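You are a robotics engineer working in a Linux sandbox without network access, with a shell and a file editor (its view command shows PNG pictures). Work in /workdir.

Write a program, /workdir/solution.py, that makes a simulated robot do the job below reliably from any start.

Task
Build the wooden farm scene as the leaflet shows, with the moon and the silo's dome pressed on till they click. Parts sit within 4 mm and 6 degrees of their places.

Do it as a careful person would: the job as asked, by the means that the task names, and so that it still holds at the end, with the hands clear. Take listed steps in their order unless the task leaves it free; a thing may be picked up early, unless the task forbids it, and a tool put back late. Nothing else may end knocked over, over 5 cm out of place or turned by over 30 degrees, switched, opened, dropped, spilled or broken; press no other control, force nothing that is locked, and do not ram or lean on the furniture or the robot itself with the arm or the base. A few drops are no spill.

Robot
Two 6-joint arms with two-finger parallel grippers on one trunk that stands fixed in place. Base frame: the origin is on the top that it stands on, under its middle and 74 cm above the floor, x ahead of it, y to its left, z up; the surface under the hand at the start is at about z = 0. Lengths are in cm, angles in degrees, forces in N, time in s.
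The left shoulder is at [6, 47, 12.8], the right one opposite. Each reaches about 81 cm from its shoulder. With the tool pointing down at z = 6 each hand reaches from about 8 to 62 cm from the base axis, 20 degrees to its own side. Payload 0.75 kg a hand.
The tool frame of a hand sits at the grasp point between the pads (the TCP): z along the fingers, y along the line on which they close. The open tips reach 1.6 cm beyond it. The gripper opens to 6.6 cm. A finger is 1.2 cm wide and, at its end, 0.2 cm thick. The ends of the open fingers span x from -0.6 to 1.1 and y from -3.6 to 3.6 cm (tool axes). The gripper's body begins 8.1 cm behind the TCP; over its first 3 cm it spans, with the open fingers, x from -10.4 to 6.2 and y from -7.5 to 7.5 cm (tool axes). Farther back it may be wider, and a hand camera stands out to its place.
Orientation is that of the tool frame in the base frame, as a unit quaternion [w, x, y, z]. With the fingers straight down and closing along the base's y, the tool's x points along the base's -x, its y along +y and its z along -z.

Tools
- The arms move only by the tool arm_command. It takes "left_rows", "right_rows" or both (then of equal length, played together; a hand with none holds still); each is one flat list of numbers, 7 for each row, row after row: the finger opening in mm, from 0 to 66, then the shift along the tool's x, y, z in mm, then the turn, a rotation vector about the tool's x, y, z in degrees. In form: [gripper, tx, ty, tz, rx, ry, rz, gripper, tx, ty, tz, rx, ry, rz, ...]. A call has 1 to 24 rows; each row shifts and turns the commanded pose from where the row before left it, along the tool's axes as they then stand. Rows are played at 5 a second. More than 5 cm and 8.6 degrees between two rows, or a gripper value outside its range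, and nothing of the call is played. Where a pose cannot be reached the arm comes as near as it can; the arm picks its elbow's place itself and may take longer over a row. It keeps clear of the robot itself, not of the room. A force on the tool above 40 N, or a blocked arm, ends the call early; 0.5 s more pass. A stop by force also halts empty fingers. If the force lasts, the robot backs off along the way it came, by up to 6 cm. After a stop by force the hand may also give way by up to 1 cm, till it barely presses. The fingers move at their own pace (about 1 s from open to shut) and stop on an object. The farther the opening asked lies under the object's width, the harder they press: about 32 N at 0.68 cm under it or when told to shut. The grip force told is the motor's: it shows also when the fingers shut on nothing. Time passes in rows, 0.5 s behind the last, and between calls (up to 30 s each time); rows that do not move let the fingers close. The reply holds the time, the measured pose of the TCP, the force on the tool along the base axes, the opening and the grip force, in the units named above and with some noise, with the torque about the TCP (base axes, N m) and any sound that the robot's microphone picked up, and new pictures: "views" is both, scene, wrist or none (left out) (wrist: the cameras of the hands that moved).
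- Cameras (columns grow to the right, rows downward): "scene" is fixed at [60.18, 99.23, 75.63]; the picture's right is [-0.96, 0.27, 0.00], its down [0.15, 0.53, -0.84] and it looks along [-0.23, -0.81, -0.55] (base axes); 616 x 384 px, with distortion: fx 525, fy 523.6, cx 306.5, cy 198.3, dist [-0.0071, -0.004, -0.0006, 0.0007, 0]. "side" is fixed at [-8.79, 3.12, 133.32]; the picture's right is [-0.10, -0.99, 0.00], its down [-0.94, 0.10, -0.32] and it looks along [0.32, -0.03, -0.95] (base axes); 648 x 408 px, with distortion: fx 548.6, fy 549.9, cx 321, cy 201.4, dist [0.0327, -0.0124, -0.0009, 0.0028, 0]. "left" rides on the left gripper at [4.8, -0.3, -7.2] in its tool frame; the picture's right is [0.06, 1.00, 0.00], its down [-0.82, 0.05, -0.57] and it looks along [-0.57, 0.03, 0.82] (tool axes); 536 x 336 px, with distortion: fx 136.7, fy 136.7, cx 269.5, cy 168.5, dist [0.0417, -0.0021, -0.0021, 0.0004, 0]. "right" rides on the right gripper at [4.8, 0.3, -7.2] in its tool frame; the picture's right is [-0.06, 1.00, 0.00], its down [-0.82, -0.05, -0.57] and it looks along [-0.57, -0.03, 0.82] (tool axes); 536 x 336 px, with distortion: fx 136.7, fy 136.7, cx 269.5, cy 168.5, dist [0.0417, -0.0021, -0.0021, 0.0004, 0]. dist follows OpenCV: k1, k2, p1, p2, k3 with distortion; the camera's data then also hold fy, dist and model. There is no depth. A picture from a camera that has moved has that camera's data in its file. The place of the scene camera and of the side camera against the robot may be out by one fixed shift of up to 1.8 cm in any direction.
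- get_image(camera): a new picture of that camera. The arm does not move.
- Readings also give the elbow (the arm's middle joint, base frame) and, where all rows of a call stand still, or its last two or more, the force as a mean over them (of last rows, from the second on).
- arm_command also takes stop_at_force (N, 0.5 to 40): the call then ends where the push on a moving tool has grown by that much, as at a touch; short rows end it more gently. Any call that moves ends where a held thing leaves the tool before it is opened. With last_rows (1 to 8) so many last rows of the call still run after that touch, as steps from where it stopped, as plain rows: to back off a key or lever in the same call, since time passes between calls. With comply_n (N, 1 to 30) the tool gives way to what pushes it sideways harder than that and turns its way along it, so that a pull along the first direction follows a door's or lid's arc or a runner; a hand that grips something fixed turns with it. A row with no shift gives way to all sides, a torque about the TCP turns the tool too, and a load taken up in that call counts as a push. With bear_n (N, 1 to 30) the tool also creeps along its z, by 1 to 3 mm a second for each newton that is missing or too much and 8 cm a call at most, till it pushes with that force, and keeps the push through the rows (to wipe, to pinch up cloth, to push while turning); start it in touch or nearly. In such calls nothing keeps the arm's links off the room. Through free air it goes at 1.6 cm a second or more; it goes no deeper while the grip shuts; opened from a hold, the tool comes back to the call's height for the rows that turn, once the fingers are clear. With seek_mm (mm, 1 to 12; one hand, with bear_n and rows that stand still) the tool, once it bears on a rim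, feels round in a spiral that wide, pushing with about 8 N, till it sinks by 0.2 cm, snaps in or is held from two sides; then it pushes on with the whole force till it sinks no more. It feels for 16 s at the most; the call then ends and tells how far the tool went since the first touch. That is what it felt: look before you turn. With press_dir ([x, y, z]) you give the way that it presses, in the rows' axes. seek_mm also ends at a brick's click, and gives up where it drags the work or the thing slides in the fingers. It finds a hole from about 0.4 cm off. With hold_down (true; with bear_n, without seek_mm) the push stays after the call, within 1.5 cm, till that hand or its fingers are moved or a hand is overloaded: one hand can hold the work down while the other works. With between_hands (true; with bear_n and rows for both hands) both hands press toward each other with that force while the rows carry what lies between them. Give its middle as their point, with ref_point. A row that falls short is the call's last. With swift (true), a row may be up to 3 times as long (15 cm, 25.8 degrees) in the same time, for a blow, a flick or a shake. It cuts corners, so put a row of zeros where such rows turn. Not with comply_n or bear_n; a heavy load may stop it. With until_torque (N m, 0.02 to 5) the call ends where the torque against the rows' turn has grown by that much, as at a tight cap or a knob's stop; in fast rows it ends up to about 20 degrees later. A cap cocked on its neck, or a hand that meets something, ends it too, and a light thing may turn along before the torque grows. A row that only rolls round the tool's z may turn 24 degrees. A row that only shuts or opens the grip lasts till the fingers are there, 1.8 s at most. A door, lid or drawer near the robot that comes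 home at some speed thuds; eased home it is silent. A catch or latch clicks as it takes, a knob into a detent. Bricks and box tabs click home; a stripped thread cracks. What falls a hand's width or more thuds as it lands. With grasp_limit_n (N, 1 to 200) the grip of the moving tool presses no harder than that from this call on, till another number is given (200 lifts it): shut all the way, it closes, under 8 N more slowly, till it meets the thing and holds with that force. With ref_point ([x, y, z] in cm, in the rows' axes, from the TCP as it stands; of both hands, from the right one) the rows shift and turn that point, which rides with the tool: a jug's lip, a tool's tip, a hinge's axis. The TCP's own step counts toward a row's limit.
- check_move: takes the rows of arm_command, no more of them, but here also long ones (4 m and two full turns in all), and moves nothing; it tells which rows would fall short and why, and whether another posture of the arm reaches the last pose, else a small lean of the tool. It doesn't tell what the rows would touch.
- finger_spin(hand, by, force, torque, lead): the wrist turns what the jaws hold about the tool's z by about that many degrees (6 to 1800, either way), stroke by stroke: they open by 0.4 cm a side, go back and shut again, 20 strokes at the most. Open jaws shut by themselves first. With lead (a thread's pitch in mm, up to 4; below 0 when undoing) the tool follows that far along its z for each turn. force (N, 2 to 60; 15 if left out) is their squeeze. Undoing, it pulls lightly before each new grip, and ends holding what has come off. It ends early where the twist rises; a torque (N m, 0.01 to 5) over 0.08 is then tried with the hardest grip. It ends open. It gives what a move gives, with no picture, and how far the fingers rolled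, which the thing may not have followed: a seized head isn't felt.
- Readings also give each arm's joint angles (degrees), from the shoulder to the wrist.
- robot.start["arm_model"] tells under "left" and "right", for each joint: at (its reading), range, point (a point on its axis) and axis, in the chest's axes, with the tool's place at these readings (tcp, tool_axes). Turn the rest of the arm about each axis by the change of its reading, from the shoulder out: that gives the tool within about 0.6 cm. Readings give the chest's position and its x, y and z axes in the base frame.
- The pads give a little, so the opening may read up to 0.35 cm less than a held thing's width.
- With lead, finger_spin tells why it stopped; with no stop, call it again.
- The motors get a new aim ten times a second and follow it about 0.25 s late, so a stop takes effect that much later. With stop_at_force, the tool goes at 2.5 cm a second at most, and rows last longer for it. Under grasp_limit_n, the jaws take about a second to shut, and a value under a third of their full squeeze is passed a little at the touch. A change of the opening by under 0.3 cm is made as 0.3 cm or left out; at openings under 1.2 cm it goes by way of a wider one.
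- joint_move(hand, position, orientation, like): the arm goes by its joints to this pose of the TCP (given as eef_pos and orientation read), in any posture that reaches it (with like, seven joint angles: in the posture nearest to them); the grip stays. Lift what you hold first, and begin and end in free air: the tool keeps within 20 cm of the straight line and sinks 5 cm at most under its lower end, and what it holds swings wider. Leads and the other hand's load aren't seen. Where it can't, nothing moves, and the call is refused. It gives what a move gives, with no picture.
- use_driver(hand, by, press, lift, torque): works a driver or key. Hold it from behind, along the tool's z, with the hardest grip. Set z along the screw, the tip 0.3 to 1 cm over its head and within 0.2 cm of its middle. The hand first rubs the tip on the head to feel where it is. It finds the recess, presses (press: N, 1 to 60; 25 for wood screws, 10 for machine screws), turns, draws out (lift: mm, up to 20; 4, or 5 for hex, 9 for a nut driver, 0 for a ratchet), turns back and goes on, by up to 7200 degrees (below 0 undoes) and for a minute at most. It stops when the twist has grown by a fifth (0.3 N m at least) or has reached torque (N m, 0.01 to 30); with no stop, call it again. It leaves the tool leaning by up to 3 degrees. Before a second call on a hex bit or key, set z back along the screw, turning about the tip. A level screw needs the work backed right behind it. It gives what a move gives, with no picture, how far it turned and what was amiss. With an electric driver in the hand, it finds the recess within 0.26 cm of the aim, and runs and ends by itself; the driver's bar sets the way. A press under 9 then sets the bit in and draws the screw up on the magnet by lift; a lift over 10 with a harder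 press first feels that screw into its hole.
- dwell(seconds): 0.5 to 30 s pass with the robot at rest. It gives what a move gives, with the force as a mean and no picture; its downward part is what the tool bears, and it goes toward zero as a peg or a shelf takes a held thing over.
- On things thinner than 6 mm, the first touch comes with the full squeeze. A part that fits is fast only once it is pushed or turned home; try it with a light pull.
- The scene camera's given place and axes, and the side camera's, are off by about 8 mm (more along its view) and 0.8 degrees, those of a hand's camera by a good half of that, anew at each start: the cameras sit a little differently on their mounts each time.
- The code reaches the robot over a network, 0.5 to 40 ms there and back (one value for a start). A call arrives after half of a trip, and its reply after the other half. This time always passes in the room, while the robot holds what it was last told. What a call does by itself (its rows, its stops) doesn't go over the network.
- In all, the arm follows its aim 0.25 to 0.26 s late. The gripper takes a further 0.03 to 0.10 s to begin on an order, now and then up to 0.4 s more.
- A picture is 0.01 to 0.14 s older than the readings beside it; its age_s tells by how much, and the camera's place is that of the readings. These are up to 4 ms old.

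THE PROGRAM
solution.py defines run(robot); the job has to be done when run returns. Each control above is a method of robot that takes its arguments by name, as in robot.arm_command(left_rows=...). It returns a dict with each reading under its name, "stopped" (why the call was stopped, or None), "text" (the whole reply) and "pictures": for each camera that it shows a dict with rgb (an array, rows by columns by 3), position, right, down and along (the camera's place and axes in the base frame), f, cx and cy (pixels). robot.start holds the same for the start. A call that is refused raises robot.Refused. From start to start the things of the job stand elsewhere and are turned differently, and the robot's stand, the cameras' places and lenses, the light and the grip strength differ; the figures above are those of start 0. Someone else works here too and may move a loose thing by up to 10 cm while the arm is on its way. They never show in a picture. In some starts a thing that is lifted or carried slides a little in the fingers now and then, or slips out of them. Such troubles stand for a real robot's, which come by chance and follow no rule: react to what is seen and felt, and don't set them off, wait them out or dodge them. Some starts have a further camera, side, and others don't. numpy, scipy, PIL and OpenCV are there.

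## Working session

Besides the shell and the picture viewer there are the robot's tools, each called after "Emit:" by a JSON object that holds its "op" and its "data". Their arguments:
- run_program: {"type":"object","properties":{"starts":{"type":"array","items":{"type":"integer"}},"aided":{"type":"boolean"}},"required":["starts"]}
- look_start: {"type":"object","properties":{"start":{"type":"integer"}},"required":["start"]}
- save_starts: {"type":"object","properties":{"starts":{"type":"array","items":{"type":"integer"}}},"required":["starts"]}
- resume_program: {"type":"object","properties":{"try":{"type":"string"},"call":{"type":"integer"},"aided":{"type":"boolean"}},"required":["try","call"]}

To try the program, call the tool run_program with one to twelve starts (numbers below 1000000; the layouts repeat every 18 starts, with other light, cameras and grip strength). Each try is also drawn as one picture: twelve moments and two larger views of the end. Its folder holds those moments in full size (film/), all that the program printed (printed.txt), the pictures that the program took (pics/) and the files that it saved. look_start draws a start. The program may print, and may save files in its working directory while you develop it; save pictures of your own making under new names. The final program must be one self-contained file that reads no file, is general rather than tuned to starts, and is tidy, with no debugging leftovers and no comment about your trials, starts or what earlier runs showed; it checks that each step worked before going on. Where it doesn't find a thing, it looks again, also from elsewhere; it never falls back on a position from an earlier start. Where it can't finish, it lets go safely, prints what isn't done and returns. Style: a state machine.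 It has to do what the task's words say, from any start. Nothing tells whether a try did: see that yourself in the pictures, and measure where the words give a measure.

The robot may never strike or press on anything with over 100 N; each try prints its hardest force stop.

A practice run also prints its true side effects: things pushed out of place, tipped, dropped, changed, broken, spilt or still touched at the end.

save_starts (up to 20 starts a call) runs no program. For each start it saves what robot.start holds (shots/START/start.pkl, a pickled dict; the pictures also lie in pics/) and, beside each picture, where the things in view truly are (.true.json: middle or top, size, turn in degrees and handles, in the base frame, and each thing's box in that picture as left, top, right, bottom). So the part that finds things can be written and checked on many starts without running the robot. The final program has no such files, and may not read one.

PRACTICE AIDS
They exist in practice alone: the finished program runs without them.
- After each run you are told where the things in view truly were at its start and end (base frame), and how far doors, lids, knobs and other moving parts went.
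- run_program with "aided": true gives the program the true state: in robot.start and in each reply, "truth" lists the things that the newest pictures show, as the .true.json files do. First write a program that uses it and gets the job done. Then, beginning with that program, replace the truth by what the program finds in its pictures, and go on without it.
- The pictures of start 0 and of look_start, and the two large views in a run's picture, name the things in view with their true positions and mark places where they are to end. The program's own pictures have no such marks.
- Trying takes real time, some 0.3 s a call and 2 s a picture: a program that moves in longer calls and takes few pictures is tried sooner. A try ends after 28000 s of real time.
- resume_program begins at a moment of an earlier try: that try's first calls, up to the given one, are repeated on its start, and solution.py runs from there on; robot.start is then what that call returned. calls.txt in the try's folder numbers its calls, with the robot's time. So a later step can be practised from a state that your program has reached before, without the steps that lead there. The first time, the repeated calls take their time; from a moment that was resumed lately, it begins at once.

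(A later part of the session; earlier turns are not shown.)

```bash
cd /workdir/dev && cat src/d_see.py
```

```text
# ---------------------------------------------------------------- seeing

# Each colour as the mean and the spread of log brightness, log red/green and log blue/green.
COLOURS = {
    "grass": ((4.55, -0.49, -0.74), (0.35, 0.09, 0.14)),
    "fir": ((3.95, -0.46, -0.72), (0.27, 0.14, 0.14)),
    "moss": ((4.15, -0.3, -0.74), (0.3, 0.12, 0.12)),
    "pine": ((3.97, -0.48, -0.45), (0.3, 0.18, 0.1)),
    "lime": ((4.35, 0.05, -1.28), (0.3, 0.07, 0.25)),
    "teal": ((4.3, -0.87, 0.0), (0.35, 0.3, 0.08)),
    "navy": ((3.8, 0.01, 0.28), (0.3, 0.07, 0.09)),
    "red": ((4.35, 1.0, -0.3), (0.4, 0.19, 0.12)),
    "maroon": ((4.27, 0.63, -0.33), (0.35, 0.11, 0.11)),
    "soil": ((4.1, 0.8, -0.42), (0.35, 0.18, 0.12)),
    "orange": ((4.45, 0.75, -0.85), (0.3, 0.14, 0.18)),
    "bark": ((3.7, 0.5, -0.5), (0.3, 0.18, 0.2)),
    "hole": ((3.8, -0.1, -0.6), (0.35, 0.25, 0.25)),
    "black": ((3.75, 0.06, -0.1), (0.3, 0.08, 0.1)),
    "slate": ((4.2, 0.02, -0.03), (0.22, 0.04, 0.06)),
    "grey": ((4.62, 0.04, -0.07), (0.33, 0.05, 0.07)),
    "white": ((5.1, 0.07, -0.16), (0.3, 0.05, 0.07)),
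    "cream": ((5.33, 0.04, -0.14), (0.25, 0.05, 0.07)),
    "sand": ((5.1, 0.19, -0.43), (0.25, 0.06, 0.07)),
    "wood": ((4.8, 0.25, -0.42), (0.4, 0.1, 0.14)),
    "mat": ((4.72, 0.195, -0.295), (0.25, 0.03, 0.04)),
    "table": ((5.12, 0.115, -0.245), (0.22, 0.022, 0.03)),
}


def likeness(tone, colour, distinct=False, shaded=False):
    """From 0 to 1, how much these tones look like colour: if distinct, rather than like the ground; if shaded, in any light."""
    def off(name):
        apart, spread = tone - COLOURS[name][0], np.array(COLOURS[name][1])
        if shaded:
            spread = spread + np.clip(-apart[..., :1], 0.1, 1) * [0.3, 0.06, 0.08]
        return ((apart / spread) ** 2).sum(-1)

    if colour not in COLOURS:
        return np.zeros(tone.shape[:-1])
    own = off(colour)
    alike = 1 / (1 + (own / 9) ** 3)
    return alike / (1 + np.exp(np.clip(own - np.minimum(off("mat"), off("table")) + 3, -40, 40) / 2)) if distinct else alike


class View:
    """A picture from a hand's camera; screens are the bodies of the robot that may hide things in it."""

    def __init__(self, picture, place, screens, tint=0, slack=(0.04, 0.15)):
        self.pose, self.screens, self.slack = place, screens, slack
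        self.focal = np.array([picture["f"], picture.get("fy", picture["f"])])
        self.middle = np.array([picture["cx"], picture["cy"]]) - 0.5
        self.bend = np.array(picture.get("dist", np.zeros(5)), float)
        rgb = np.float32(picture["rgb"])
        self.size = np.array(rgb.shape[1::-1])
        self.light = cv2.GaussianBlur((rgb / 255) ** 2, (0, 0), 0.5)
        r, g, b = np.moveaxis(np.log(cv2.GaussianBlur(rgb, (0, 0), 0.6) + 10), 2, 0)
        self.tone = np.float32(np.dstack([(r + g + b) / 3, r - g, b - g]) - tint)

    def project(self, points, place=None):
        local = apply(inv(self.pose if place is None else place), points)
        x, y = np.moveaxis(local[..., :2] / np.maximum(local[..., 2:], 0.01), -1, 0)
        k1, k2, p1, p2, k3 = self.bend
        far = np.maximum(1, np.hypot(x, y) / 3)
        x, y = x / far, y / far
        r = x * x + y * y
        grow = 1 + r * (k1 + r * (k2 + r * k3))
        return self.middle + self.focal * np.stack([x * grow + 2 * p1 * x * y + p2 * (r + 2 * x * x),
                                                    y * grow + p1 * (r + 2 * y * y) + 2 * p2 * x * y], -1)

    def rays(self, pixels):
        flat = cv2.undistortPoints(((pixels - self.middle) / self.focal).reshape(-1, 1, 2), np.eye(3), self.bend)
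        return unit(np.insert(flat.reshape(-1, 2), 2, 1, axis=1)) @ self.pose[:3, :3].T

    def inside(self, pixels, border=4):
        return ((pixels > border) & (pixels < self.size - 1 - border)).all(-1)

    def cover(self, bodies, grow=0.0):
        """The pixels in which these bodies lie."""
        rays = self.rays(np.dstack(np.meshgrid(*(np.arange(0.5, n, 2) for n in self.size))))
        hit = np.zeros(len(rays), bool)
        for shape, T in bodies:
            eye, local = apply(inv(T), self.pose[:3, 3]), rays @ T[:3, :3]
            for solid in shape.solids:
                hit |= np.isfinite(solid.entry(eye, local, grow))
        return cv2.resize(np.float32(hit).reshape(self.size[::-1] // 2), tuple(self.size)) > 0.5


def sample(image, pixels):
    return cv2.remap(image, np.float32(pixels), None, cv2.INTER_CUBIC, borderMode=cv2.BORDER_REPLICATE)


def unhidden(eye, points, bodies, grow=0.08):
    free = np.ones(len(points), bool)
    if len(points):
        middle = points.mean(0)
        way, size = middle - eye, norm(points - middle).max()
        for shape, T in bodies:
            to = apply(T, shape.centre) - eye
            if norm(to - way * np.clip(to @ way / (way @ way), 0, 1)) < shape.radius + size + 2 * grow:
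                start, rays = apply(inv(T), eye), (points - eye) @ T[:3, :3]
                for solid in shape.solids:
                    free &= (1 - solid.entry(start, rays, grow)) * norm(rays) < 0.25
    return free


class Edges:
    """The edges of a shape that a camera at place should show, and what its picture has near them."""

    def __init__(self, view, place, shape, T, others, step=2):
        self.view, self.place = view, place
        eye = apply(inv(T), place[:3, 3])
        rays = shape.points - eye
        facing = (shape.normals * rays[:, None]).sum(2) < 0
        outline = facing[:, 0] != facing[:, 1]
        i = np.flatnonzero(outline | (facing[:, 0] & shape.marked))
        at = view.project(apply(T, shape.points[i]), place)
        along = (view.project(apply(T, shape.points[i] + 0.01 * shape.along[i]), place) - at) / 0.01
        keep = view.inside(at)
        keep &= np.diff(np.floor(np.cumsum(norm(along) * shape.length[i] * keep) / step), prepend=0) > 0
        i, at, along = i[keep], at[keep], along[keep]
        self.world = apply(T, shape.points[i])
        keep = unhidden(place[:3, 3], self.world, view.screens, 0.15) & unhidden(place[:3, 3], self.world, others)
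        for number, solid in enumerate(shape.solids):
            keep &= (shape.owner[i] == number) | (solid.entry(eye, rays[i], -0.005) > 0.995)
        i, self.at, self.world = i[keep], at[keep], self.world[keep]
        self.own, self.outline = shape.points[i], outline[i]
        onward = np.where(outline[i, None], shape.normals[i].sum(1), shape.inward[i, 1])
        across = unit(along[keep] @ [[0, 1], [-1, 0]])
        way = ((view.project(apply(T, self.own + 0.01 * onward), place) - self.at) * across).sum(1)
        self.across = across * np.where(way < 0, -1, 1)[:, None]
        self.before = shape.colours[i, 1 - facing[i, 0]]
        self.beyond = np.where(outline[i], "", shape.colours[i, 1])
        self.boldness = np.where(self.before == self.beyond, 0.25, 1)

    def evidence(self, steps, distinct=False):
        tone = sample(self.view.tone, self.at[:, None] + steps[:, None] * self.across[:, None])
        found = np.zeros((2, *tone.shape[:2]))
        for side, colours in enumerate((self.before, self.beyond)):
            for colour in set(colours):
                found[side, colours == colour] = likeness(tone[colours == colour], colour, distinct, not distinct)
        return found

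    def match_colour(self, reach):
        """Finds, across each edge, where the one colour gives way to the other."""
        steps = np.arange(-14.5, 15) * reach / 10
        before, beyond = self.evidence(steps, True)
        total = np.cumsum(np.pad(before - beyond, ((0, 0), (1, 0))), 1)
        drop = (2 * total[:, 5:-5] - total[:, :-10] - total[:, 10:]) / 5
        places = np.arange(-10, 11) * reach / 10
        best = (drop * np.exp(-0.3 * (places / reach) ** 2)).argmax(1)
        self.miss, self.weight = places[best], drop[np.arange(len(best)), best].clip(0, 1) ** 2

    def match_contrast(self, reach):
        """Finds, across each edge, the steepest change that has the right colour beside it."""
        steps = np.arange(-reach - 1.5, reach + 1.6, 0.5)
        line = self.at[:, None] + steps[:, None] * self.across[:, None]
        light = sum(sample(self.view.light, line + k * (self.across @ [[0, 1], [-1, 0]])[:, None]) for k in (-0.8, 0, 0.8)) / 3
        shade = 255 * np.sqrt(light.clip(0))
        slope, contrast = norm(light[:, 3:] - light[:, :-3]), norm(shade[:, 4:-1] - shade[:, 1:-4])
        places = steps[1:-4] + 0.75
        (inner, _), (outer, beyond) = self.evidence(places - 1.5), self.evidence(places + 1.5)
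        right = np.maximum(inner, beyond)
        right = np.where((self.before == self.beyond)[:, None], inner * beyond, right * (1 - 0.5 * outer * inner))
        peak = (slope[:, 1:-1] >= slope[:, 2:]) & (slope[:, 1:-1] > slope[:, :-2])
        merit = peak * np.sqrt(contrast) * (0.15 + right) * np.exp(-0.5 * (places / reach) ** 2)
        row, best = np.arange(len(merit)), merit.argmax(1)
        a, b, c = (slope[row, best + k] for k in range(3))
        self.miss = places[best] + 0.25 * np.clip((a - c) / (a - 2 * b + c - 1e-6), -1, 1)
        self.weight = peak[row, best] * np.clip((contrast[row, best] - 5) / 15, 0, 1) * np.clip(0.15 + 1.5 * right[row, best], 0, 1)

    def match(self, reach):
        self.miss = self.weight = np.zeros(len(self.at))
        if len(self.at):
            (self.match_colour if reach > 3 else self.match_contrast)(reach)
        return self

    @property
    def borne_out(self):
        return (self.boldness * self.weight / (1 + (self.left / 0.8) ** 4)).sum()

    def rates(self):
        """The pixels across each edge for a cm along each base axis."""
        moved = self.view.project(self.world + 1e-3 * np.eye(3)[:, None], self.place)
        return ((moved - self.at) * self.across).sum(2).T / 1e-3


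class Guess:
    """Where a shape is thought to be, and by how many cm and degrees that may be out in the axes of frame."""

    def __init__(self, shape, place, spread, frame=None):
        self.shape, self.first, self.change = shape, place, np.zeros(6)
        self.frame = shift(*place[:3, 3]) if frame is None else frame
        self.spread = np.array(spread) * [1, 1, 1, DEG, DEG, DEG] + 1e-6
        self.edges, self.doubt = [], self.spread

    @property
    def pose(self):
        return self.frame @ nudge(np.eye(4), self.change) @ inv(self.frame) @ self.first

    @property
    def expected(self):
        return sum(edges.boldness.sum() for edges in self.edges)

    @property
    def quality(self):
        """The share of the expected edges that the pictures bear out."""
        return sum(edges.borne_out for edges in self.edges) / (self.expected + 5)


def fit(views, guesses, others=(), reaches=(6, 3, 2, 1.5), step=2):
    """Moves the guesses, and the cameras within their slack, till the edges agree. Returns the cameras' poses."""
    spread = np.concatenate([g.spread for g in guesses] + [np.repeat(v.slack, 3) * [1, 1, 1, DEG, DEG, DEG] for v in views])
    state = np.concatenate([g.change for g in guesses] + [np.zeros(6 * len(views))])
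    places = [view.pose for view in views]
    for reach in reaches:
        blocks, found = [], []
        for k, guess in enumerate(guesses):
            rest = [(g.shape, g.pose) for g in guesses if g is not guess] + list(others)
            guess.edges = [Edges(v, place, guess.shape, guess.pose, rest, step).match(reach) for v, place in zip(views, places)]
            pivot, axes = apply(guess.frame, guess.change[:3]), guess.frame[:3, :3]
            for m, edges in enumerate(guess.edges, len(guesses)):
                rates, block = edges.rates(), np.zeros((len(edges.at), len(state)))
                block[:, 6 * k:6 * k + 6] = np.hstack([rates @ axes, np.cross(edges.world - pivot, rates) @ axes])
                block[:, 6 * m:6 * m + 6] = -np.hstack([rates, np.cross(edges.world - edges.place[:3, 3], rates)])
                blocks.append(block)
                found.append(edges)
        J, change = np.vstack(blocks), np.zeros(len(state))
        miss, weight = np.concatenate([e.miss for e in found]), np.concatenate([e.weight for e in found])
        for scale in np.maximum(0.4, reach * np.array([1, 0.7, 0.5, 0.35, 0.3])):
            trust = weight / (1 + ((miss - J @ change) / scale) ** 2) ** 2 / max(0.6, reach / 4) ** 2
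            H = J.T @ (J * trust[:, None]) + np.diag(spread ** -2)
            change = np.linalg.solve(H, J.T @ (trust * miss) - state / spread ** 2)
        state = state + change
        for edges, block in zip(found, blocks):
            edges.left = edges.miss - block @ change
        doubt = np.sqrt(np.diag(np.linalg.inv(H))).reshape(-1, 6)
        for k, guess in enumerate(guesses):
            guess.change, guess.doubt = state[6 * k:6 * k + 6], doubt[k]
        places = [nudge(view.pose, d) for view, d in zip(views, state.reshape(-1, 6)[len(guesses):])]
    return places


def best_fit(views, shape, starts, spread, others, frame=None):
    """The best of the fits from these poses, by colour first or by contrast alone."""
    guesses = []
    for start, reaches in itertools.product(starts, ((3, 3, 2, 1.5), (8, 5, 3, 2, 1.5))):
        guesses.append(Guess(shape, start, spread, shift(*apply(start, shape.centre)) if frame is None else frame))
        fit(views, guesses[-1:], others, reaches)
    return max(guesses, key=lambda guess: guess.quality)


def refind(part, views, others):
    """Fits a part near where it is thought to be, whichever way up it is."""
    def merit(guess):
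        sunk = max(0, -0.3 - apply(guess.pose, part.shape.corners)[:, 2].min())
        return guess.expected * (guess.quality - 0.3 - sunk + 0.02 * guess.pose[2, 2])

    return max((best_fit(views, part.shape, [part.pose @ flip], (1, 1, 0.3, 5, 5, 10), others) for flip in part.flips), key=merit)


def green_patch(view):
    """The largest patch of grass at the plinth's height: its area, and its middle and turn as a pose."""
    cell = 0.25
    ground = np.insert(np.dstack(np.meshgrid(np.arange(5, 62, cell), np.arange(-40, 40, cell))), 2, DECK, axis=2)
    pixels = view.project(ground)
    green = np.uint8(view.inside(pixels) & (likeness(sample(view.tone, pixels), "grass") > 0.5))
    green = cv2.morphologyEx(cv2.morphologyEx(green, cv2.MORPH_CLOSE, np.ones((5, 5))), cv2.MORPH_OPEN, np.ones((9, 9)))
    outlines = cv2.findContours(green, cv2.RETR_EXTERNAL, cv2.CHAIN_APPROX_SIMPLE)[0]
    if not outlines:
        return 0, None
    largest = max(outlines, key=cv2.contourArea)
    middle, _, angle = cv2.minAreaRect(largest)
    return cv2.contourArea(largest) * cell ** 2, shift(*(ground[0, 0, :2] + np.array(middle) * cell), DECK) @ turn(EZ, angle)


def sight_plinth(view, shape, expected=None):
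    """Fits the plinth in a view whose own pose is doubtful. Returns the best guess, or None."""
    def attempt(place):
        guess = Guess(shape, place, np.zeros(6))
        fit([view], [guess], reaches=(30, 20, 12, 8, 5, 3, 2, 1.5), step=3)
        return guess

    view.slack = 2, 5
    best = None if expected is None else attempt(expected)
    if best is None or best.quality < 0.7:
        area, place = green_patch(view)
        if area > 60:
            best = max((attempt(place @ turn(EZ, 90 * k)) for k in range(4)), key=lambda guess: guess.quality)
    return best if best and best.quality > 0.55 and best.expected > 100 else None


def colour_cast(sightings, plinth):
    """How far a camera's tones lie from the usual ones, judged on the plinth's grey disc and its path."""
    spots = [(*p, 0) for p in circle(*PEGS["silo"], 0.88, 8)] + [(-2.75, y, 0) for y in (-8.4, -7.9, -7.4, -6.9)]
    usual = np.array([(0.01, -0.05)] * 8 + [(0.19, -0.43)] * 4)
    casts = [sample(e.view.tone, e.view.project(apply(plinth, spots), e.place)[None])[0, :, 1:] - usual for e in sightings]
    return np.array([0, *np.median(np.vstack(casts), 0)])


def rests(part):
    """The poses in which a part lies still with its middle over the origin, the upright one first."""
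    hulls = [ConvexHull(solid.corners) for solid in part.shape.solids]
    weight = np.average([solid.corners.mean(0) for solid in part.shape.solids], 0, [hull.volume for hull in hulls])
    planes = np.unique(ConvexHull(part.shape.corners).equations.round(4), axis=0)
    found, kinds = [], []
    for *down, offset in planes[np.argsort(planes[:, 2])]:
        under = weight - np.multiply(down, weight @ down + offset)
        kind = np.array([np.hypot(*down[:2]), down[2]] if part.round else down)
        if (planes[:, :3] @ under + planes[:, 3]).max() < 0.01 and all(norm(kind - other) > 0.4 for other in kinds):
            kinds.append(kind)
            axis = np.cross(down, -EZ)
            T = pose(rot((unit(axis) if norm(axis) > 1e-3 else EY) * np.arccos(np.clip(-down[2], -1, 1))))
            found.append(shift(*-apply(T, part.shape.centre)[:2], -offset) @ T)
    return found


def showing(views, point, others, most=4):
    """Those of these views that show point from near by and from different sides."""
    ways = {v: v.pose[:3, 3] - point for v in views
            if v.inside(v.project(point), 8) and unhidden(v.pose[:3, 3], point[None], v.screens + others)[0]}
    chosen, taken = [], [EZ]
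    while ways and len(chosen) < most:
        chosen.append(max(ways, key=lambda v: min(0.6, 0.1 + norm(unit(ways[v]) - taken).min()) / norm(ways[v]) ** 2))
        taken.append(unit(ways.pop(chosen[-1])))
    return chosen


def blots(views, colour, radius, points, most):
    """Those of these points at which the views best agree on a blot of this colour and size."""
    total, weights = np.zeros(len(points)), np.full(len(points), 0.5 / 35 ** 3)
    for view in views:
        sums = cv2.integral(likeness(view.tone, colour, True))
        pixels, way = view.project(points), points - view.pose[:3, 3]
        half = np.sqrt(sum((view.project(points + radius * axis) - pixels) ** 2 for axis in np.eye(3)))

        def mean(scale):
            (a, b), (c, d) = (np.clip(pixels + k * scale * half + 0.5, 0, view.size).round().astype(int).T for k in (-1, 1))
            return (sums[d, c] - sums[b, c] - sums[d, a] + sums[b, a]) / np.maximum((c - a) * (d - b), 1)

        weight = view.inside(pixels) * unhidden(view.pose[:3, 3], points, view.screens, 0.3) / norm(way) ** 3
        total += weight * (mean(0.7) - mean(2))
        weights += weight
    merit, found = total / weights, []
    while len(found) < most and merit.max() > 0.05:
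        found.append(merit.argmax())
        merit[norm(points - points[found[-1]]) < 2.5] = 0
    return found


def resemblance(guess, colour):
    """How well a fitted guess shows both its edges and its colour."""
    inner = []
    for e in guess.edges:
        own = e.at[e.outline & (e.before == colour)]
        if len(own):
            tones = sample(e.view.tone, (own + (own.mean(0) - own) * 0.35)[None])[0]
            inner.append((likeness(tones, colour) + likeness(tones, colour, shaded=True)) / 2)
    return guess.quality * np.sqrt(np.concatenate(inner).mean()) if inner else 0


def front_evidence(part, views, others):
    """Above zero if a building shows its door or its bare back as its pose has them, below zero if it is turned round."""
    *spots, contrast = (np.array(entry) for entry in FRONTS[part.name])
    evidence = 0
    for view, (sign, T) in itertools.product(views, ((1, part.pose), (-1, part.pose @ turn(EZ, 180)))):
        eye, groups = view.pose[:3, 3], [apply(T, points) for points in spots]
        facing = unit(groups[0].mean(0) - eye) @ T[:3, 1]
        seen = [view.inside(view.project(points)) & unhidden(eye, points, view.screens + others) for points in groups]
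        if facing > 0.25 and min(share.mean() for share in seen) > 0.35:
            mark, wall = (sample(view.tone, view.project(points[share])[None])[0].mean(0) for points, share in zip(groups, seen))
            evidence += sign * facing * np.clip((mark - wall) @ contrast / (contrast @ contrast) - 0.4, -0.4, 0.4)
    return evidence


def search(part, views, ground, others):
    """Looks for a part on these points of the ground. Returns its resemblance and its pose."""
    best = 0, None
    for number, rest in enumerate(rests(part)):
        height = apply(rest, part.bulk.centre)[2]
        span = 1 if part.round and abs(rest[2, 2]) > 0.99 else 180 if number == 0 and part.name not in SLOTS else 360
        for k in blots(views, part.colour, np.median(part.bulk.high - part.bulk.low) / 2, ground + height * EZ, 4 if number else 7):
            near = showing(views, ground[k] + height * EZ, others)
            guesses = [Guess(part.shape, shift(*ground[k]) @ turn(EZ, yaw) @ shift(*-apply(rest, part.bulk.centre)[:2]) @ rest,
                             (1, 1, 0.3, 4, 4, 15), shift(*ground[k]) @ shift(z=height)) for yaw in range(0, span, 30)]
            for guess in guesses if near else ():
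                fit(near, [guess], others, (5, 3, 3), 3)
            for guess in sorted(guesses, key=lambda g: -g.quality)[:2] if near else ():
                fit(near, [guess], others, (3, 2, 2, 1.5))
                sunk = max(0, -0.4 - apply(guess.pose, part.shape.corners)[:, 2].min())
                best = max(best, (resemblance(guess, part.colour) - 0.06 * bool(number) - sunk, guess.pose), key=lambda b: b[0])
        if best[0] > 0.62:
            break
    return best


def sight_rack(views, parts, others):
    """Finds the row of holders by the boards that stand in them. Returns the best guess."""
    cell, low = 0.5, np.array([0, -60])
    ground = np.mgrid[0:150, 0:240].transpose(1, 2, 0) * cell + low
    origins, yaws = ground[40:120:2, 30:210:2].reshape(-1, 2), np.arange(0, 360, 6)
    merit, filled = np.zeros((len(yaws), len(origins))), Shape()
    for name, at in RACK.items():
        filled.join(parts[name].shape, shift(*at, MAT))
    for name, height, span in (("sky", 12.5, (-10, 10)), ("wide hill", 7.5, (-10, 10)),
                               ("green hill", 4.5, (-4.5, 2)), ("ploughed hill", 4.2, (-2.5, 4.5))):
        seen = []
        for view in views:
            pixels = view.project(np.insert(ground, 2, height, axis=2))
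            seen.append(view.inside(pixels) * likeness(sample(view.tone, pixels), parts[name].colour))
        seen = np.log(np.mean(seen, 0) + 0.1)
        for (k, yaw), x in itertools.product(enumerate(yaws), np.linspace(*span, 7)):
            i, j = ((origins + apply(turn(EZ, yaw), (RACK[name][0] + x, RACK[name][1], 0))[:2] - low) / cell).round().astype(int).T
            merit[k] += seen[i, j]
    k, i = np.unravel_index(merit.argmax(), merit.shape)
    guess = Guess(filled.done(), shift(*origins[i]) @ turn(EZ, yaws[k]), (2, 2, 0.1, 0.1, 0.1, 6))
    fit(views, [guess], others, (10, 6, 4, 3, 2, 1.5), 3)
    return guess
```

```bash
cd /workdir/dev && cat src/h_job.py
```

```text
# ---------------------------------------------------------------- the job

State = Enum("State", "CALIBRATE SURVEY CHOOSE LOCATE PLAN PICK HAND_OVER SET_DOWN CARRY INSERT PRESS CLAMP RELEASE CHECK RECOVER GIVE_UP DONE")
PATIENCE = 3


class Groping:
    """Where a seat is likely to be, around where it was seen, after the touches that missed it."""

    def __init__(self):
        self.spots = np.mgrid[-0.4:0.41:0.02, -0.4:0.41:0.02].transpose(1, 2, 0)
        self.odds = (1 + (norm(self.spots) / 0.16) ** 2) ** -3

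    def chances(self):
        chances = cv2.GaussianBlur(self.odds, (0, 0), 2.5)
        return chances / chances.max()

    def best(self):
        return self.spots.reshape(-1, 2)[self.chances().argmax()]

    def worth(self, spot):
        return self.chances().flat[norm(self.spots - spot).argmin()]

    def missed(self, spot):
        self.odds *= 1 - 0.75 * np.exp(-0.5 * (norm(self.spots - spot) / 0.06) ** 2)


class Job:
    def __init__(self, robot):
        self.scene = Scene()
        self.plinth, self.parts = self.scene.plinth, self.scene.parts
        self.rig = Rig(robot, self.scene.bodies)
        self.arms = list(self.rig.arms.values())
        self.state, self.part, self.calibrated = State.CALIBRATE, None, False
        self.sightings, self.setbacks, self.trouble = [], Counter(), None

    def step(self):
        try:
            self.state = getattr(self, self.state.name.lower())()
        except (Setback, self.rig.robot.Refused) as setback:
            note("SETBACK", self.state.name, self.part and self.part.name, setback)
            self.trouble = setback if self.state is not State.RECOVER else self.trouble
            self.setbacks[self.part] += 1
            self.state = State.RECOVER if self.setbacks[self.part] <= PATIENCE else State.GIVE_UP

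    def sight(self, arm, shots):
        self.rig.park(self.rig.other(arm))
        outward = self.outward(arm, self.plinth.centre)
        for azimuth, slant, distance, roll in shots:
            if self.rig.face(arm, self.plinth.pose[:3, 3], heading(outward + azimuth, slant), distance, roll):
                guess = sight_plinth(self.rig.view(arm), self.plinth.shape, self.plinth.pose if self.sightings else None)
                if guess:
                    first = self.plinth.pose if self.sightings else guess.pose
                    self.sightings.append((arm, arm.motors, guess.edges[0]))
                    self.plinth.pose, misses = calibrate(self.arms, self.sightings, first)

    def find_rack(self):
        scene = self.scene
        for arm, read, edges in self.sightings:
            edges.view.pose, edges.view.slack = arm.frames(read + arm.offsets)[-1] @ arm.mount, (0.04, 0.15)
        guess = sight_rack([edges.view for _, _, edges in self.sightings], self.parts, [(self.plinth.shape, self.plinth.pose)])
        note("rack", guess.quality, len(self.sightings))
        if guess.quality < 0.3:
            raise Setback("the boards are not found")
        for body in (scene.rack, scene.mat, scene.leaflet, scene.bag):
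            body.pose = guess.pose
        for name, at in RACK.items():
            self.parts[name].pose = guess.pose @ shift(*at, MAT)

    def calibrate(self):
        scene, rig = self.scene, self.rig
        patches = [green_patch(rig.view(arm, rig.robot.start["pictures"][arm.hand])) for arm in self.arms]
        self.plinth.pose = max(patches, key=lambda patch: patch[0])[1]
        for arm in self.arms[::-1]:
            self.sight(arm, [(0, 15, 31, 0), (70, 35, 34, 80), (-70, 35, 34, -80), (0, 45, 38, 20)])
        self.find_rack()
        del scene.unseen[1:]
        for arm in self.arms:
            self.sight(arm, [(0, 0, 20, -100), (90, 40, 22, 0), (-90, 40, 22, 0), (0, 30, 21, 120)])
            arm.tint = colour_cast([edges for owner, _, edges in self.sightings if owner is arm], self.plinth.pose)
        self.find_rack()
        self.calibrated = True
        return State.SURVEY

    def sweep(self, points, most):
        """Views that show each of these points twice, as far as so many views can."""
        rig, views, others = self.rig, [], self.scene.things()
        wanted, near = np.full(len(points), 2.0), norm(points[:, None] - points) < 11
        for _ in range(most):
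            cluster = near[(near @ wanted ** 2).argmax()]
            if (wanted[cluster] ** 2).sum() < 10:
                break
            spot = np.average(points[cluster], 0, wanted[cluster] ** 2)
            arm = min(self.arms, key=lambda a: norm(a.shoulder - spot))
            rig.park(rig.other(arm))
            way = heading(self.outward(arm, spot) + 50 * (-1) ** len(views), 20)
            if rig.face(arm, spot, way, 26, shown=lambda eye: np.average(unhidden(eye, points[cluster], others), 0, wanted[cluster])):
                view = rig.view(arm)
                eye = view.pose[:3, 3]
                wanted -= view.inside(view.project(points), 20) * unhidden(eye, points, view.screens + others, 0.3) * (norm(points - eye) < 38)
                views.append(view)
            wanted = np.maximum(wanted - 0.3 * cluster, 0)
        return views

    def survey(self):
        """Looks for the parts that have no known pose: first where they are likely to be, then all over the table."""
        scene, views = self.scene, []
        points = scene.ground(pitch=3) + 1.5 * EZ
        likely = norm((points - self.last_seen)[:, :2]) < 16 if self.part else apply(inv(scene.rack.pose), points)[:, 0] > 14
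        for region in (likely, ~likely, likely):
            views += self.sweep(points[region], 14)
            scene.unseen = []
            scene.identify(views)
            if all(part.pose is not None for part in self.due):
                return State.CHOOSE
        raise Setback("a part is not found")

    @staticmethod
    def outward(arm, point):
        return np.arctan2(*(point - arm.shoulder)[1::-1]) / DEG

    @property
    def due(self):
        return [part for part in self.parts.values() if not part.seated]

    def choose(self):
        """The leaflet's next part; but what the sky would shut in is moved out first."""
        if not self.due:
            return State.DONE
        self.part, *later = self.due
        if self.part.name == "sky":
            self.part = next((p for p in later if p.pose is not None and self.scene.shut_in(p, self.arms)), self.part)
        return State.LOCATE

    def look_at(self, arm, part, way, distance=19, also=()):
        """A close view of a part from about this way, or None."""
        other = self.rig.other(arm)
        screens = self.scene.things(part) + other.bodies()
        points = apply(part.pose, part.shape.points[::len(part.shape.points) // 30])
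        if self.rig.face(arm, part.centre, way, distance, shown=lambda eye: unhidden(eye, points, screens).mean(), also=also):
            return self.rig.view(arm)

    def locate(self):
        """Measures the part from close by, and looks around if it is not where it was."""
        part, scene = self.part, self.scene
        if part.pose is None:
            return State.SURVEY
        arm = min(self.arms, key=lambda a: norm(a.shoulder - part.centre))
        self.rig.park(self.rig.other(arm))
        outward = self.outward(arm, part.centre)
        if part.name in SLOTS:
            outward = yaw_of(part.pose) + 90
        if part.name in FRONTS:
            outward += wrap(yaw_of(part.pose) + 90 - outward, 180)
        self.views = []
        for side in (45, -45, 0, 100, -100):
            self.views += filter(None, [self.look_at(arm, part, heading(outward + side, 45), 15 + part.shape.radius)])
            if len(self.views) < 2:
                continue
            guess = refind(part, self.views, scene.things(part))
            note("located", resemblance(guess, part.colour), guess.change / DEGS)
            if resemblance(guess, part.colour) < (0.3 if part.name in RACK else LIKE):
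                return self.look_around()
            part.pose = guess.pose
            evidence = front_evidence(part, self.views, scene.things(part)) if part.name in FRONTS else 1
            if abs(evidence) > 0.1:
                part.pose = part.pose @ turn(EZ, 180 * (evidence < 0))
                if part is self.due[0] and part.misfit[0] < 2.5:
                    self.measure(self.views, Guess(part.shape, part.pose, (0.3, 0.3, 0.5, 4, 4, 4)))
                    part.seated = part.sits_right
                return State.CHOOSE if part.seated else State.PLAN
        raise Setback(f"the {part.name} cannot be seen well")

    def look_around(self):
        part, scene = self.part, self.scene
        ground = scene.ground(part)
        merit, place = search(part, self.views, ground[norm(ground - part.centre) < 15], scene.things(part))
        note("around", merit)
        self.last_seen, part.pose = part.centre, place if merit > LIKE else None
        raise Setback(f"the {part.name} is not where it was")

    def plan(self):
        part = self.part
        if part.clicked:
            raise Setback(f"the {part.name} has clicked but is not seen at its place")
        target = self.scene.target(part)
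        for arm in self.arms if part.name == "moon" and part.carrier.seated else ():
            clamp = self.clamp_stance(self.rig.other(arm), [])
            if clamp:
                target.special[arm] = target.obstacles.plus(clamp.arm.bodies(clamp.arm.solve(clamp.tool), WIDEST))
        self.way = self.scene.way(part, self.arms, target, part is not self.due[0])
        if not self.way:
            raise Setback(f"no hand can bring the {part.name} to its place")
        self.take, self.put = self.way.take, self.way.put
        note("plan", self.take.arm.hand, self.put.arm.hand, self.way.aside, self.way.cost, 180 - tilt_of(self.put.tool), self.put.opening)
        return self.onward if self.scene.held else State.PICK

    @property
    def onward(self):
        return State.SET_DOWN if self.way.aside else State.HAND_OVER if self.way.between else State.CARRY

    def clamp_stance(self, arm, bodies):
        """How this arm can get its fingers round the moon and the sky together, clear of these bodies."""
        sky = self.parts["sky"]
        station = Station([sky.pose], Obstacles(self.scene.things(sky, self.parts["moon"]) + bodies), 0 * EZ)
        found = carries([arm], grasps(sky, [(apply(MOON_PEG, 0.6 * EZ), EY, 4.2)]), [station])
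        return found[0][1][0] if found else None

    def seize(self, stance):
        """Closes the fingers on the part, after a last look from just before it."""
        part, rig, arm, grasp = self.part, self.rig, stance.arm, stance.grasp
        rig.grip(arm, WIDEST)
        if not rig.travel(arm, arm.solve(part.pose @ grasp.tool @ shift(z=-STAND_OFF))):
            raise Setback(f"there is no way to the {part.name}")
        rig.steer(arm, part.pose @ grasp.tool @ shift(z=-STAND_OFF))
        guess = Guess(part.shape, part.pose, (0.3, 0.3, 0.1, 1, 1, 3), shift(*part.centre))
        fit([rig.view(arm)] + self.views, [guess], self.scene.things(part), (3, 2, 1.5))
        note("again", guess.quality, guess.edges[0].borne_out, guess.edges[0].boldness.sum(), guess.change / DEGS)
        if guess.edges[0].borne_out < 0.3 * guess.edges[0].boldness.sum():
            raise Setback(f"the {part.name} is not where it was")
        tool = guess.pose @ grasp.tool
        rig.grip(arm, stance.opening)
        for back in (3.5, 2.2, 1.2, 0.5, 0):
            rig.steer(arm, tool @ shift(z=-back))
        rig.grip(arm, 0)
        note("grip", arm.width, arm.squeeze, gap(inv(tool) @ arm.tool, np.eye(4)) / DEGS)
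        if abs(arm.width - grasp.width + 0.1) > 0.4:
            raise Setback(f"the fingers did not close on the {part.name}")
        arm.load, arm.grasp, arm.hold = part, grasp, squared(inv(arm.tool) @ guess.pose, inv(grasp.tool))
        self.scene.held = part

    def let_go(self, arm, opening):
        self.rig.steer(arm, arm.tool, blind=True)
        self.rig.grip(arm, opening)
        arm.load, tool = None, arm.tool
        for back in (0.5, 1.5, 3, STAND_OFF):
            if arm.reaches(tool @ shift(z=-back)):
                self.rig.steer(arm, tool @ shift(z=-back))

    def lift(self, arm, way):
        tool = arm.frames(arm.meant)[-1]
        for share in (0.12, 0.3, 0.5, 1):
            self.rig.steer(arm, shift(*way * share) @ tool, blind=True)

    def pick(self):
        arm = self.take.arm
        self.rig.park(self.rig.other(arm))
        self.part.pose = self.take.place
        self.seize(self.take)
        self.lift(arm, LIFT)
        return self.onward

    def set_down(self):
        part, rig, arm = self.part, self.rig, self.put.arm
        tool = self.put.place @ inv(arm.hold)
        if not rig.travel(arm, arm.solve(shift(*LIFT) @ tool)):
            raise Setback(f"there is no way to a free spot for the {part.name}")
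        for height in (2, 1, 0.5):
            rig.steer(arm, shift(z=height) @ tool)
        for height in (0.2, 0, -0.2, -0.4, -0.6):
            rig.steer(arm, shift(z=height) @ tool, blind=True)
            note("down", arm.lag)
            if arm.lag[2] < -0.25:
                break
        self.let_go(arm, self.put.opening)
        self.scene.held = None
        return State.CHOOSE

    def hand_over(self):
        part, rig, (giving, taking) = self.part, self.rig, self.way.between
        giver, taker = giving.arm, taking.arm
        if not rig.travel(giver, giver.solve(giving.place @ inv(giver.hold))):
            raise Setback("there is no way to the other hand")
        side = giver.tool[:3, 1] * np.sign(giver.tool[:3, 1] @ (part.centre - taker.shoulder))
        self.views = list(filter(None, [self.look_at(taker, part, unit(side + 0.5 * taking.tool[:3, 2]), 17)]))
        self.find_in_hand(giver, self.views + [rig.view(giver)])
        self.seize(taking)
        self.let_go(giver, giving.opening)
        rig.park(giver)
        return State.CARRY

    def over(self, height, x=0, y=0):
        """The tool's pose with the held part this far above its seat."""
        return self.part.goal @ shift(x, y, height) @ self.spin @ inv(self.put.arm.hold)

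    def carry(self):
        part, rig, arm = self.part, self.rig, self.put.arm
        self.spin = inv(part.goal) @ self.put.place
        if not rig.travel(arm, arm.solve(self.over(part.depth + 3))):
            raise Setback(f"there is no way to the place of the {part.name}")
        for height in (2, 1.3):
            rig.steer(arm, self.over(part.depth + height))
        return State.CLAMP if part.name == "moon" else State.INSERT

    def observe(self):
        """Brings the free hand's camera to where it sees the held part and its seat."""
        part, arm = self.part, self.put.arm
        other = self.rig.other(arm)
        side = arm.tool[:3, 1] * [1, 1, 0]
        back = self.plinth.pose[:3, 1]
        way = unit(side * np.sign(side @ (back + 0.5 * unit(part.centre - other.shoulder))) + 0.4 * back - 0.8 * EZ)
        screens = self.scene.things() + arm.bodies()
        points = apply(part.pose, part.shape.points[::len(part.shape.points) // 30])
        home = arm.bodies(arm.solve(self.over(0), within=False))
        if not self.rig.face(other, (part.centre + part.pose[:3, 3]) / 2, way, 13 + 0.6 * part.shape.radius,
                             shown=lambda eye: unhidden(eye, points, screens).mean(), also=home, room=2):
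            raise Setback(f"the {part.name} cannot be seen at its place")

    def find_in_hand(self, arm, views):
        """Measures how the part lies in this hand. Returns a guess that may be refined further."""
        part, loose = self.part, (0.4, 0.04, 0.4, 0.7, 5, 0.7)
        for reach in (0.3, 0.9):
            slides = [shift(x, 0, z) for x, z in [(0, 0), *circle(0, 0, reach, 6)]] + [turn(EY, k * 20 * reach) for k in (-2, -1, 1, 2)]
            guess = best_fit(views, part.shape, [arm.tool @ slide @ arm.hold for slide in slides], loose, self.scene.things(), arm.tool)
            if guess.quality > 0.5:
                break
        note("in hand", guess.quality, guess.expected, gap(inv(arm.tool) @ guess.pose @ inv(arm.hold), np.eye(4)) / DEGS)
        if guess.quality < 0.35:
            raise Setback(f"the {part.name} is not seen in the hand")
        arm.hold = squared(inv(arm.tool) @ guess.pose, inv(arm.grasp.tool))
        part.pose = arm.tool @ arm.hold
        return Guess(part.shape, part.pose, loose, arm.tool)

    def measure(self, views, guess):
        """Fits a guess of the part together with what it goes onto."""
        part, scene = self.part, self.scene
        under = {self.plinth: Guess(self.plinth.shape, self.plinth.pose, (0.4, 0.4, 0.15, 0.3, 0.3, 1))}
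        under.setdefault(part.carrier, Guess(part.carrier.shape, part.carrier.pose, part.carrier.play, part.carrier.pose))
        fit(views, list(under.values()), scene.things(part, *under) + [(part.shape, part.pose)], (8, 5, 3, 3))
        fit(views, [guess, *under.values()], scene.things(part, *under), (3, 2, 1.5))
        note("measure", guess.quality, guess.change / DEGS, *[x for g in under.values() for x in (g.quality, g.change / DEGS)][-2:])
        for body, found in under.items():
            scene.move(body, found.pose)
        part.pose = guess.pose

    def both_views(self):
        views = [self.rig.view(self.put.arm), self.rig.view(self.rig.other(self.put.arm))]
        views[0].slack, views[1].slack = (0.01, 0.03), (0.1, 0.25)
        return views

    def align(self):
        """Measures, with both cameras, the held part against what it goes onto."""
        arm, views = self.put.arm, self.both_views()
        self.measure(views, self.find_in_hand(arm, views))
        arm.hold = inv(arm.tool) @ self.part.pose
        home = arm.bodies(arm.solve(self.over(0), within=False))
        if not arm.reaches(self.over(0)) or Obstacles(self.scene.things()).clearance(home, 0.1) < -0.2:
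            raise Setback(f"the {self.part.name} has shifted in the fingers")

    @property
    def offset(self):
        """Where the held part is in the axes of its seat."""
        return (inv(self.part.goal) @ self.part.pose)[:3, 3]

    def hover(self, groping):
        """Brings the part just over a likely spot."""
        part, rig, arm = self.part, self.rig, self.put.arm
        spot, axes = groping.best(), part.goal[:3, :3]
        for height in (0.75, 0.45):
            rig.steer(arm, self.over(part.depth + height, *spot))
        for enough in np.linspace(0.85, 0.4, 8):
            height = self.offset[2] - part.depth
            if height < 0.02 or (enough < 0.8 and arm.lag @ axes[:, 2] < -0.25) or (height < 0.24 and groping.worth(self.offset[:2]) > enough):
                break
            lowered = arm.solve(shift(*axes[:, 2] * 0.7 * min(0, 0.16 - height)) @ arm.tool, within=False)
            rig.follow(arm, [lowered + arm.nimble(part.pose[:3, 3]) @ axes[:, :2] @ (spot - self.offset[:2]) * 0.7])

    def sink(self):
        """Lowers the part till it bears lightly; tells whether it is home."""
        part, rig, arm = self.part, self.rig, self.put.arm
        start, height, up = arm.tool, self.offset[2], part.goal[:3, 2]
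        arm.meant = arm.q
        for aim in np.arange(max(part.depth - 0.3, height - 0.5), -0.7, -0.22):
            rig.steer(arm, shift(*up * (aim - height)) @ start, blind=True)
            if self.offset[2] - aim > (0.25 if self.offset[2] > part.depth - 0.25 else 0.45):
                break
        return self.offset[2] < (0.45 if part.name == "dome" else 0.2)

    def insert(self):
        part, rig, arm = self.part, self.rig, self.put.arm
        self.observe()
        groping, rig.heard = Groping(), ""
        for _ in range(20):
            self.align()
            self.hover(groping)
            spot = self.offset
            home = self.sink()
            note("hop", spot - [0, 0, part.depth], self.offset - [0, 0, part.depth])
            if home:
                return State.PRESS if part.name == "dome" else State.RELEASE
            groping.missed((spot + self.offset)[:2] / 2)
            rig.steer(arm, shift(*part.goal[:3, 2] * (part.depth + 1.1 - self.offset[2])) @ arm.tool, blind=True)
        raise Setback(f"the {part.name} does not go in")

    def press(self):
        """Pushes the dome down, harder and harder and straight on, till it clicks."""
        part, rig, arm = self.part, self.rig, self.put.arm
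        start = arm.tool
        while "snap" not in rig.heard:
            if arm.lag[2] < -9 or self.offset[2] < -0.7:
                raise Setback("the dome does not click")
            drift = gap(start, arm.tool)
            rig.steer(arm, nudge(arm.frames(arm.meant)[-1], 0.7 * drift * [1, 1, 0, 1, 1, 1] - [0, 0, 0.4, 0, 0, 0]), blind=True)
            note("press", self.offset, arm.lag, arm.force)
        note("NB snap at", round(arm.lag[2], 1))
        part.clicked = True
        return State.RELEASE

    def clamp(self):
        """The free hand squeezes the moon and the sky together, so that the plinth feels no push."""
        part, rig, arm = self.part, self.rig, self.put.arm
        helper = rig.other(arm)
        self.observe()
        self.align()
        rig.steer(arm, self.over(part.depth + 0.9))
        stance = self.clamp_stance(helper, arm.bodies(arm.solve(self.over(0), within=False)))
        if not stance or not rig.travel(helper, helper.solve(stance.tool @ shift(z=-8))):
            raise Setback("the free hand cannot get round the moon")
        note("clamp", stance.cost, 180 - tilt_of(stance.tool), stance.grasp.tool[:3, 3])
        for back in (8, 5, 3, 1.5, 0.6, 0):
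            rig.steer(helper, stance.tool @ shift(z=-back))
        groping, rig.heard = Groping(), ""
        for _ in range(20):
            self.align()
            self.hover(groping)
            spot = self.offset
            for opening in (2.8, 2.4, 2.05):
                rig.grip(helper, opening)
            note("hop", spot - [0, 0, part.depth], helper.width)
            if helper.width < 2.3:
                break
            groping.missed(spot[:2])
            rig.grip(helper, stance.opening)
            rig.steer(arm, self.over(part.depth + 0.9), blind=True)
        rig.steer(arm, shift(*-0.35 * part.goal[:3, 2]) @ arm.tool, blind=True)
        rig.grip(helper, 0)
        part.clicked = "snap" in rig.heard
        note("clamped" if part.clicked else "NB no snap", helper.width, helper.squeeze)
        rig.grip(helper, 5)
        for back in (1, 3, 5, 8):
            rig.steer(helper, stance.tool @ shift(z=-back))
        return State.RELEASE

    def release(self):
        self.let_go(self.put.arm, self.put.opening)
        self.scene.held = None
        return State.CHECK

    def check(self):
        part, views = self.part, self.both_views()
        guess = best_fit(views, part.shape, [part.goal @ self.spin, part.pose], (0.3, 0.3, 0.5, 4, 4, 4), self.scene.things(part))
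        self.measure(views, guess)
        note("CHECK", guess.quality, self.offset, *part.misfit)
        if guess.quality < 0.35 or not part.sits_right:
            raise Setback(f"the {part.name} does not sit right")
        part.seated = True
        return State.CHOOSE

    def recover(self):
        """Backs the hands out after a step that did not work, and takes the job up again."""
        rig, part = self.rig, self.part
        for arm in self.arms:
            if arm.load and not arm.holding:
                arm.load, self.last_seen = None, part.centre
        holders = [arm for arm in self.arms if arm.load]
        if self.scene.held and not holders:
            self.scene.held = None
        for arm in sorted(self.arms, key=lambda a: a in holders):
            if rig.obstacles(arm).clearance(arm.bodies(hold=arm.carried)) < 1:
                if arm in holders and (len(holders) == 1 or arm is self.put.arm):
                    self.lift(arm, 2.5 * (part.goal[:3, 2] if part.misfit[0] < 3 else EZ))
                else:
                    self.let_go(arm, arm.width + 0.8)
        if not holders:
            return State.LOCATE if part else State.SURVEY if self.calibrated else State.CALIBRATE
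        return State.PLAN

    def give_up(self):
        print(f"Stopped because {self.trouble}. Not done: {', '.join(part.name for part in self.due)}.")
        return State.DONE
```

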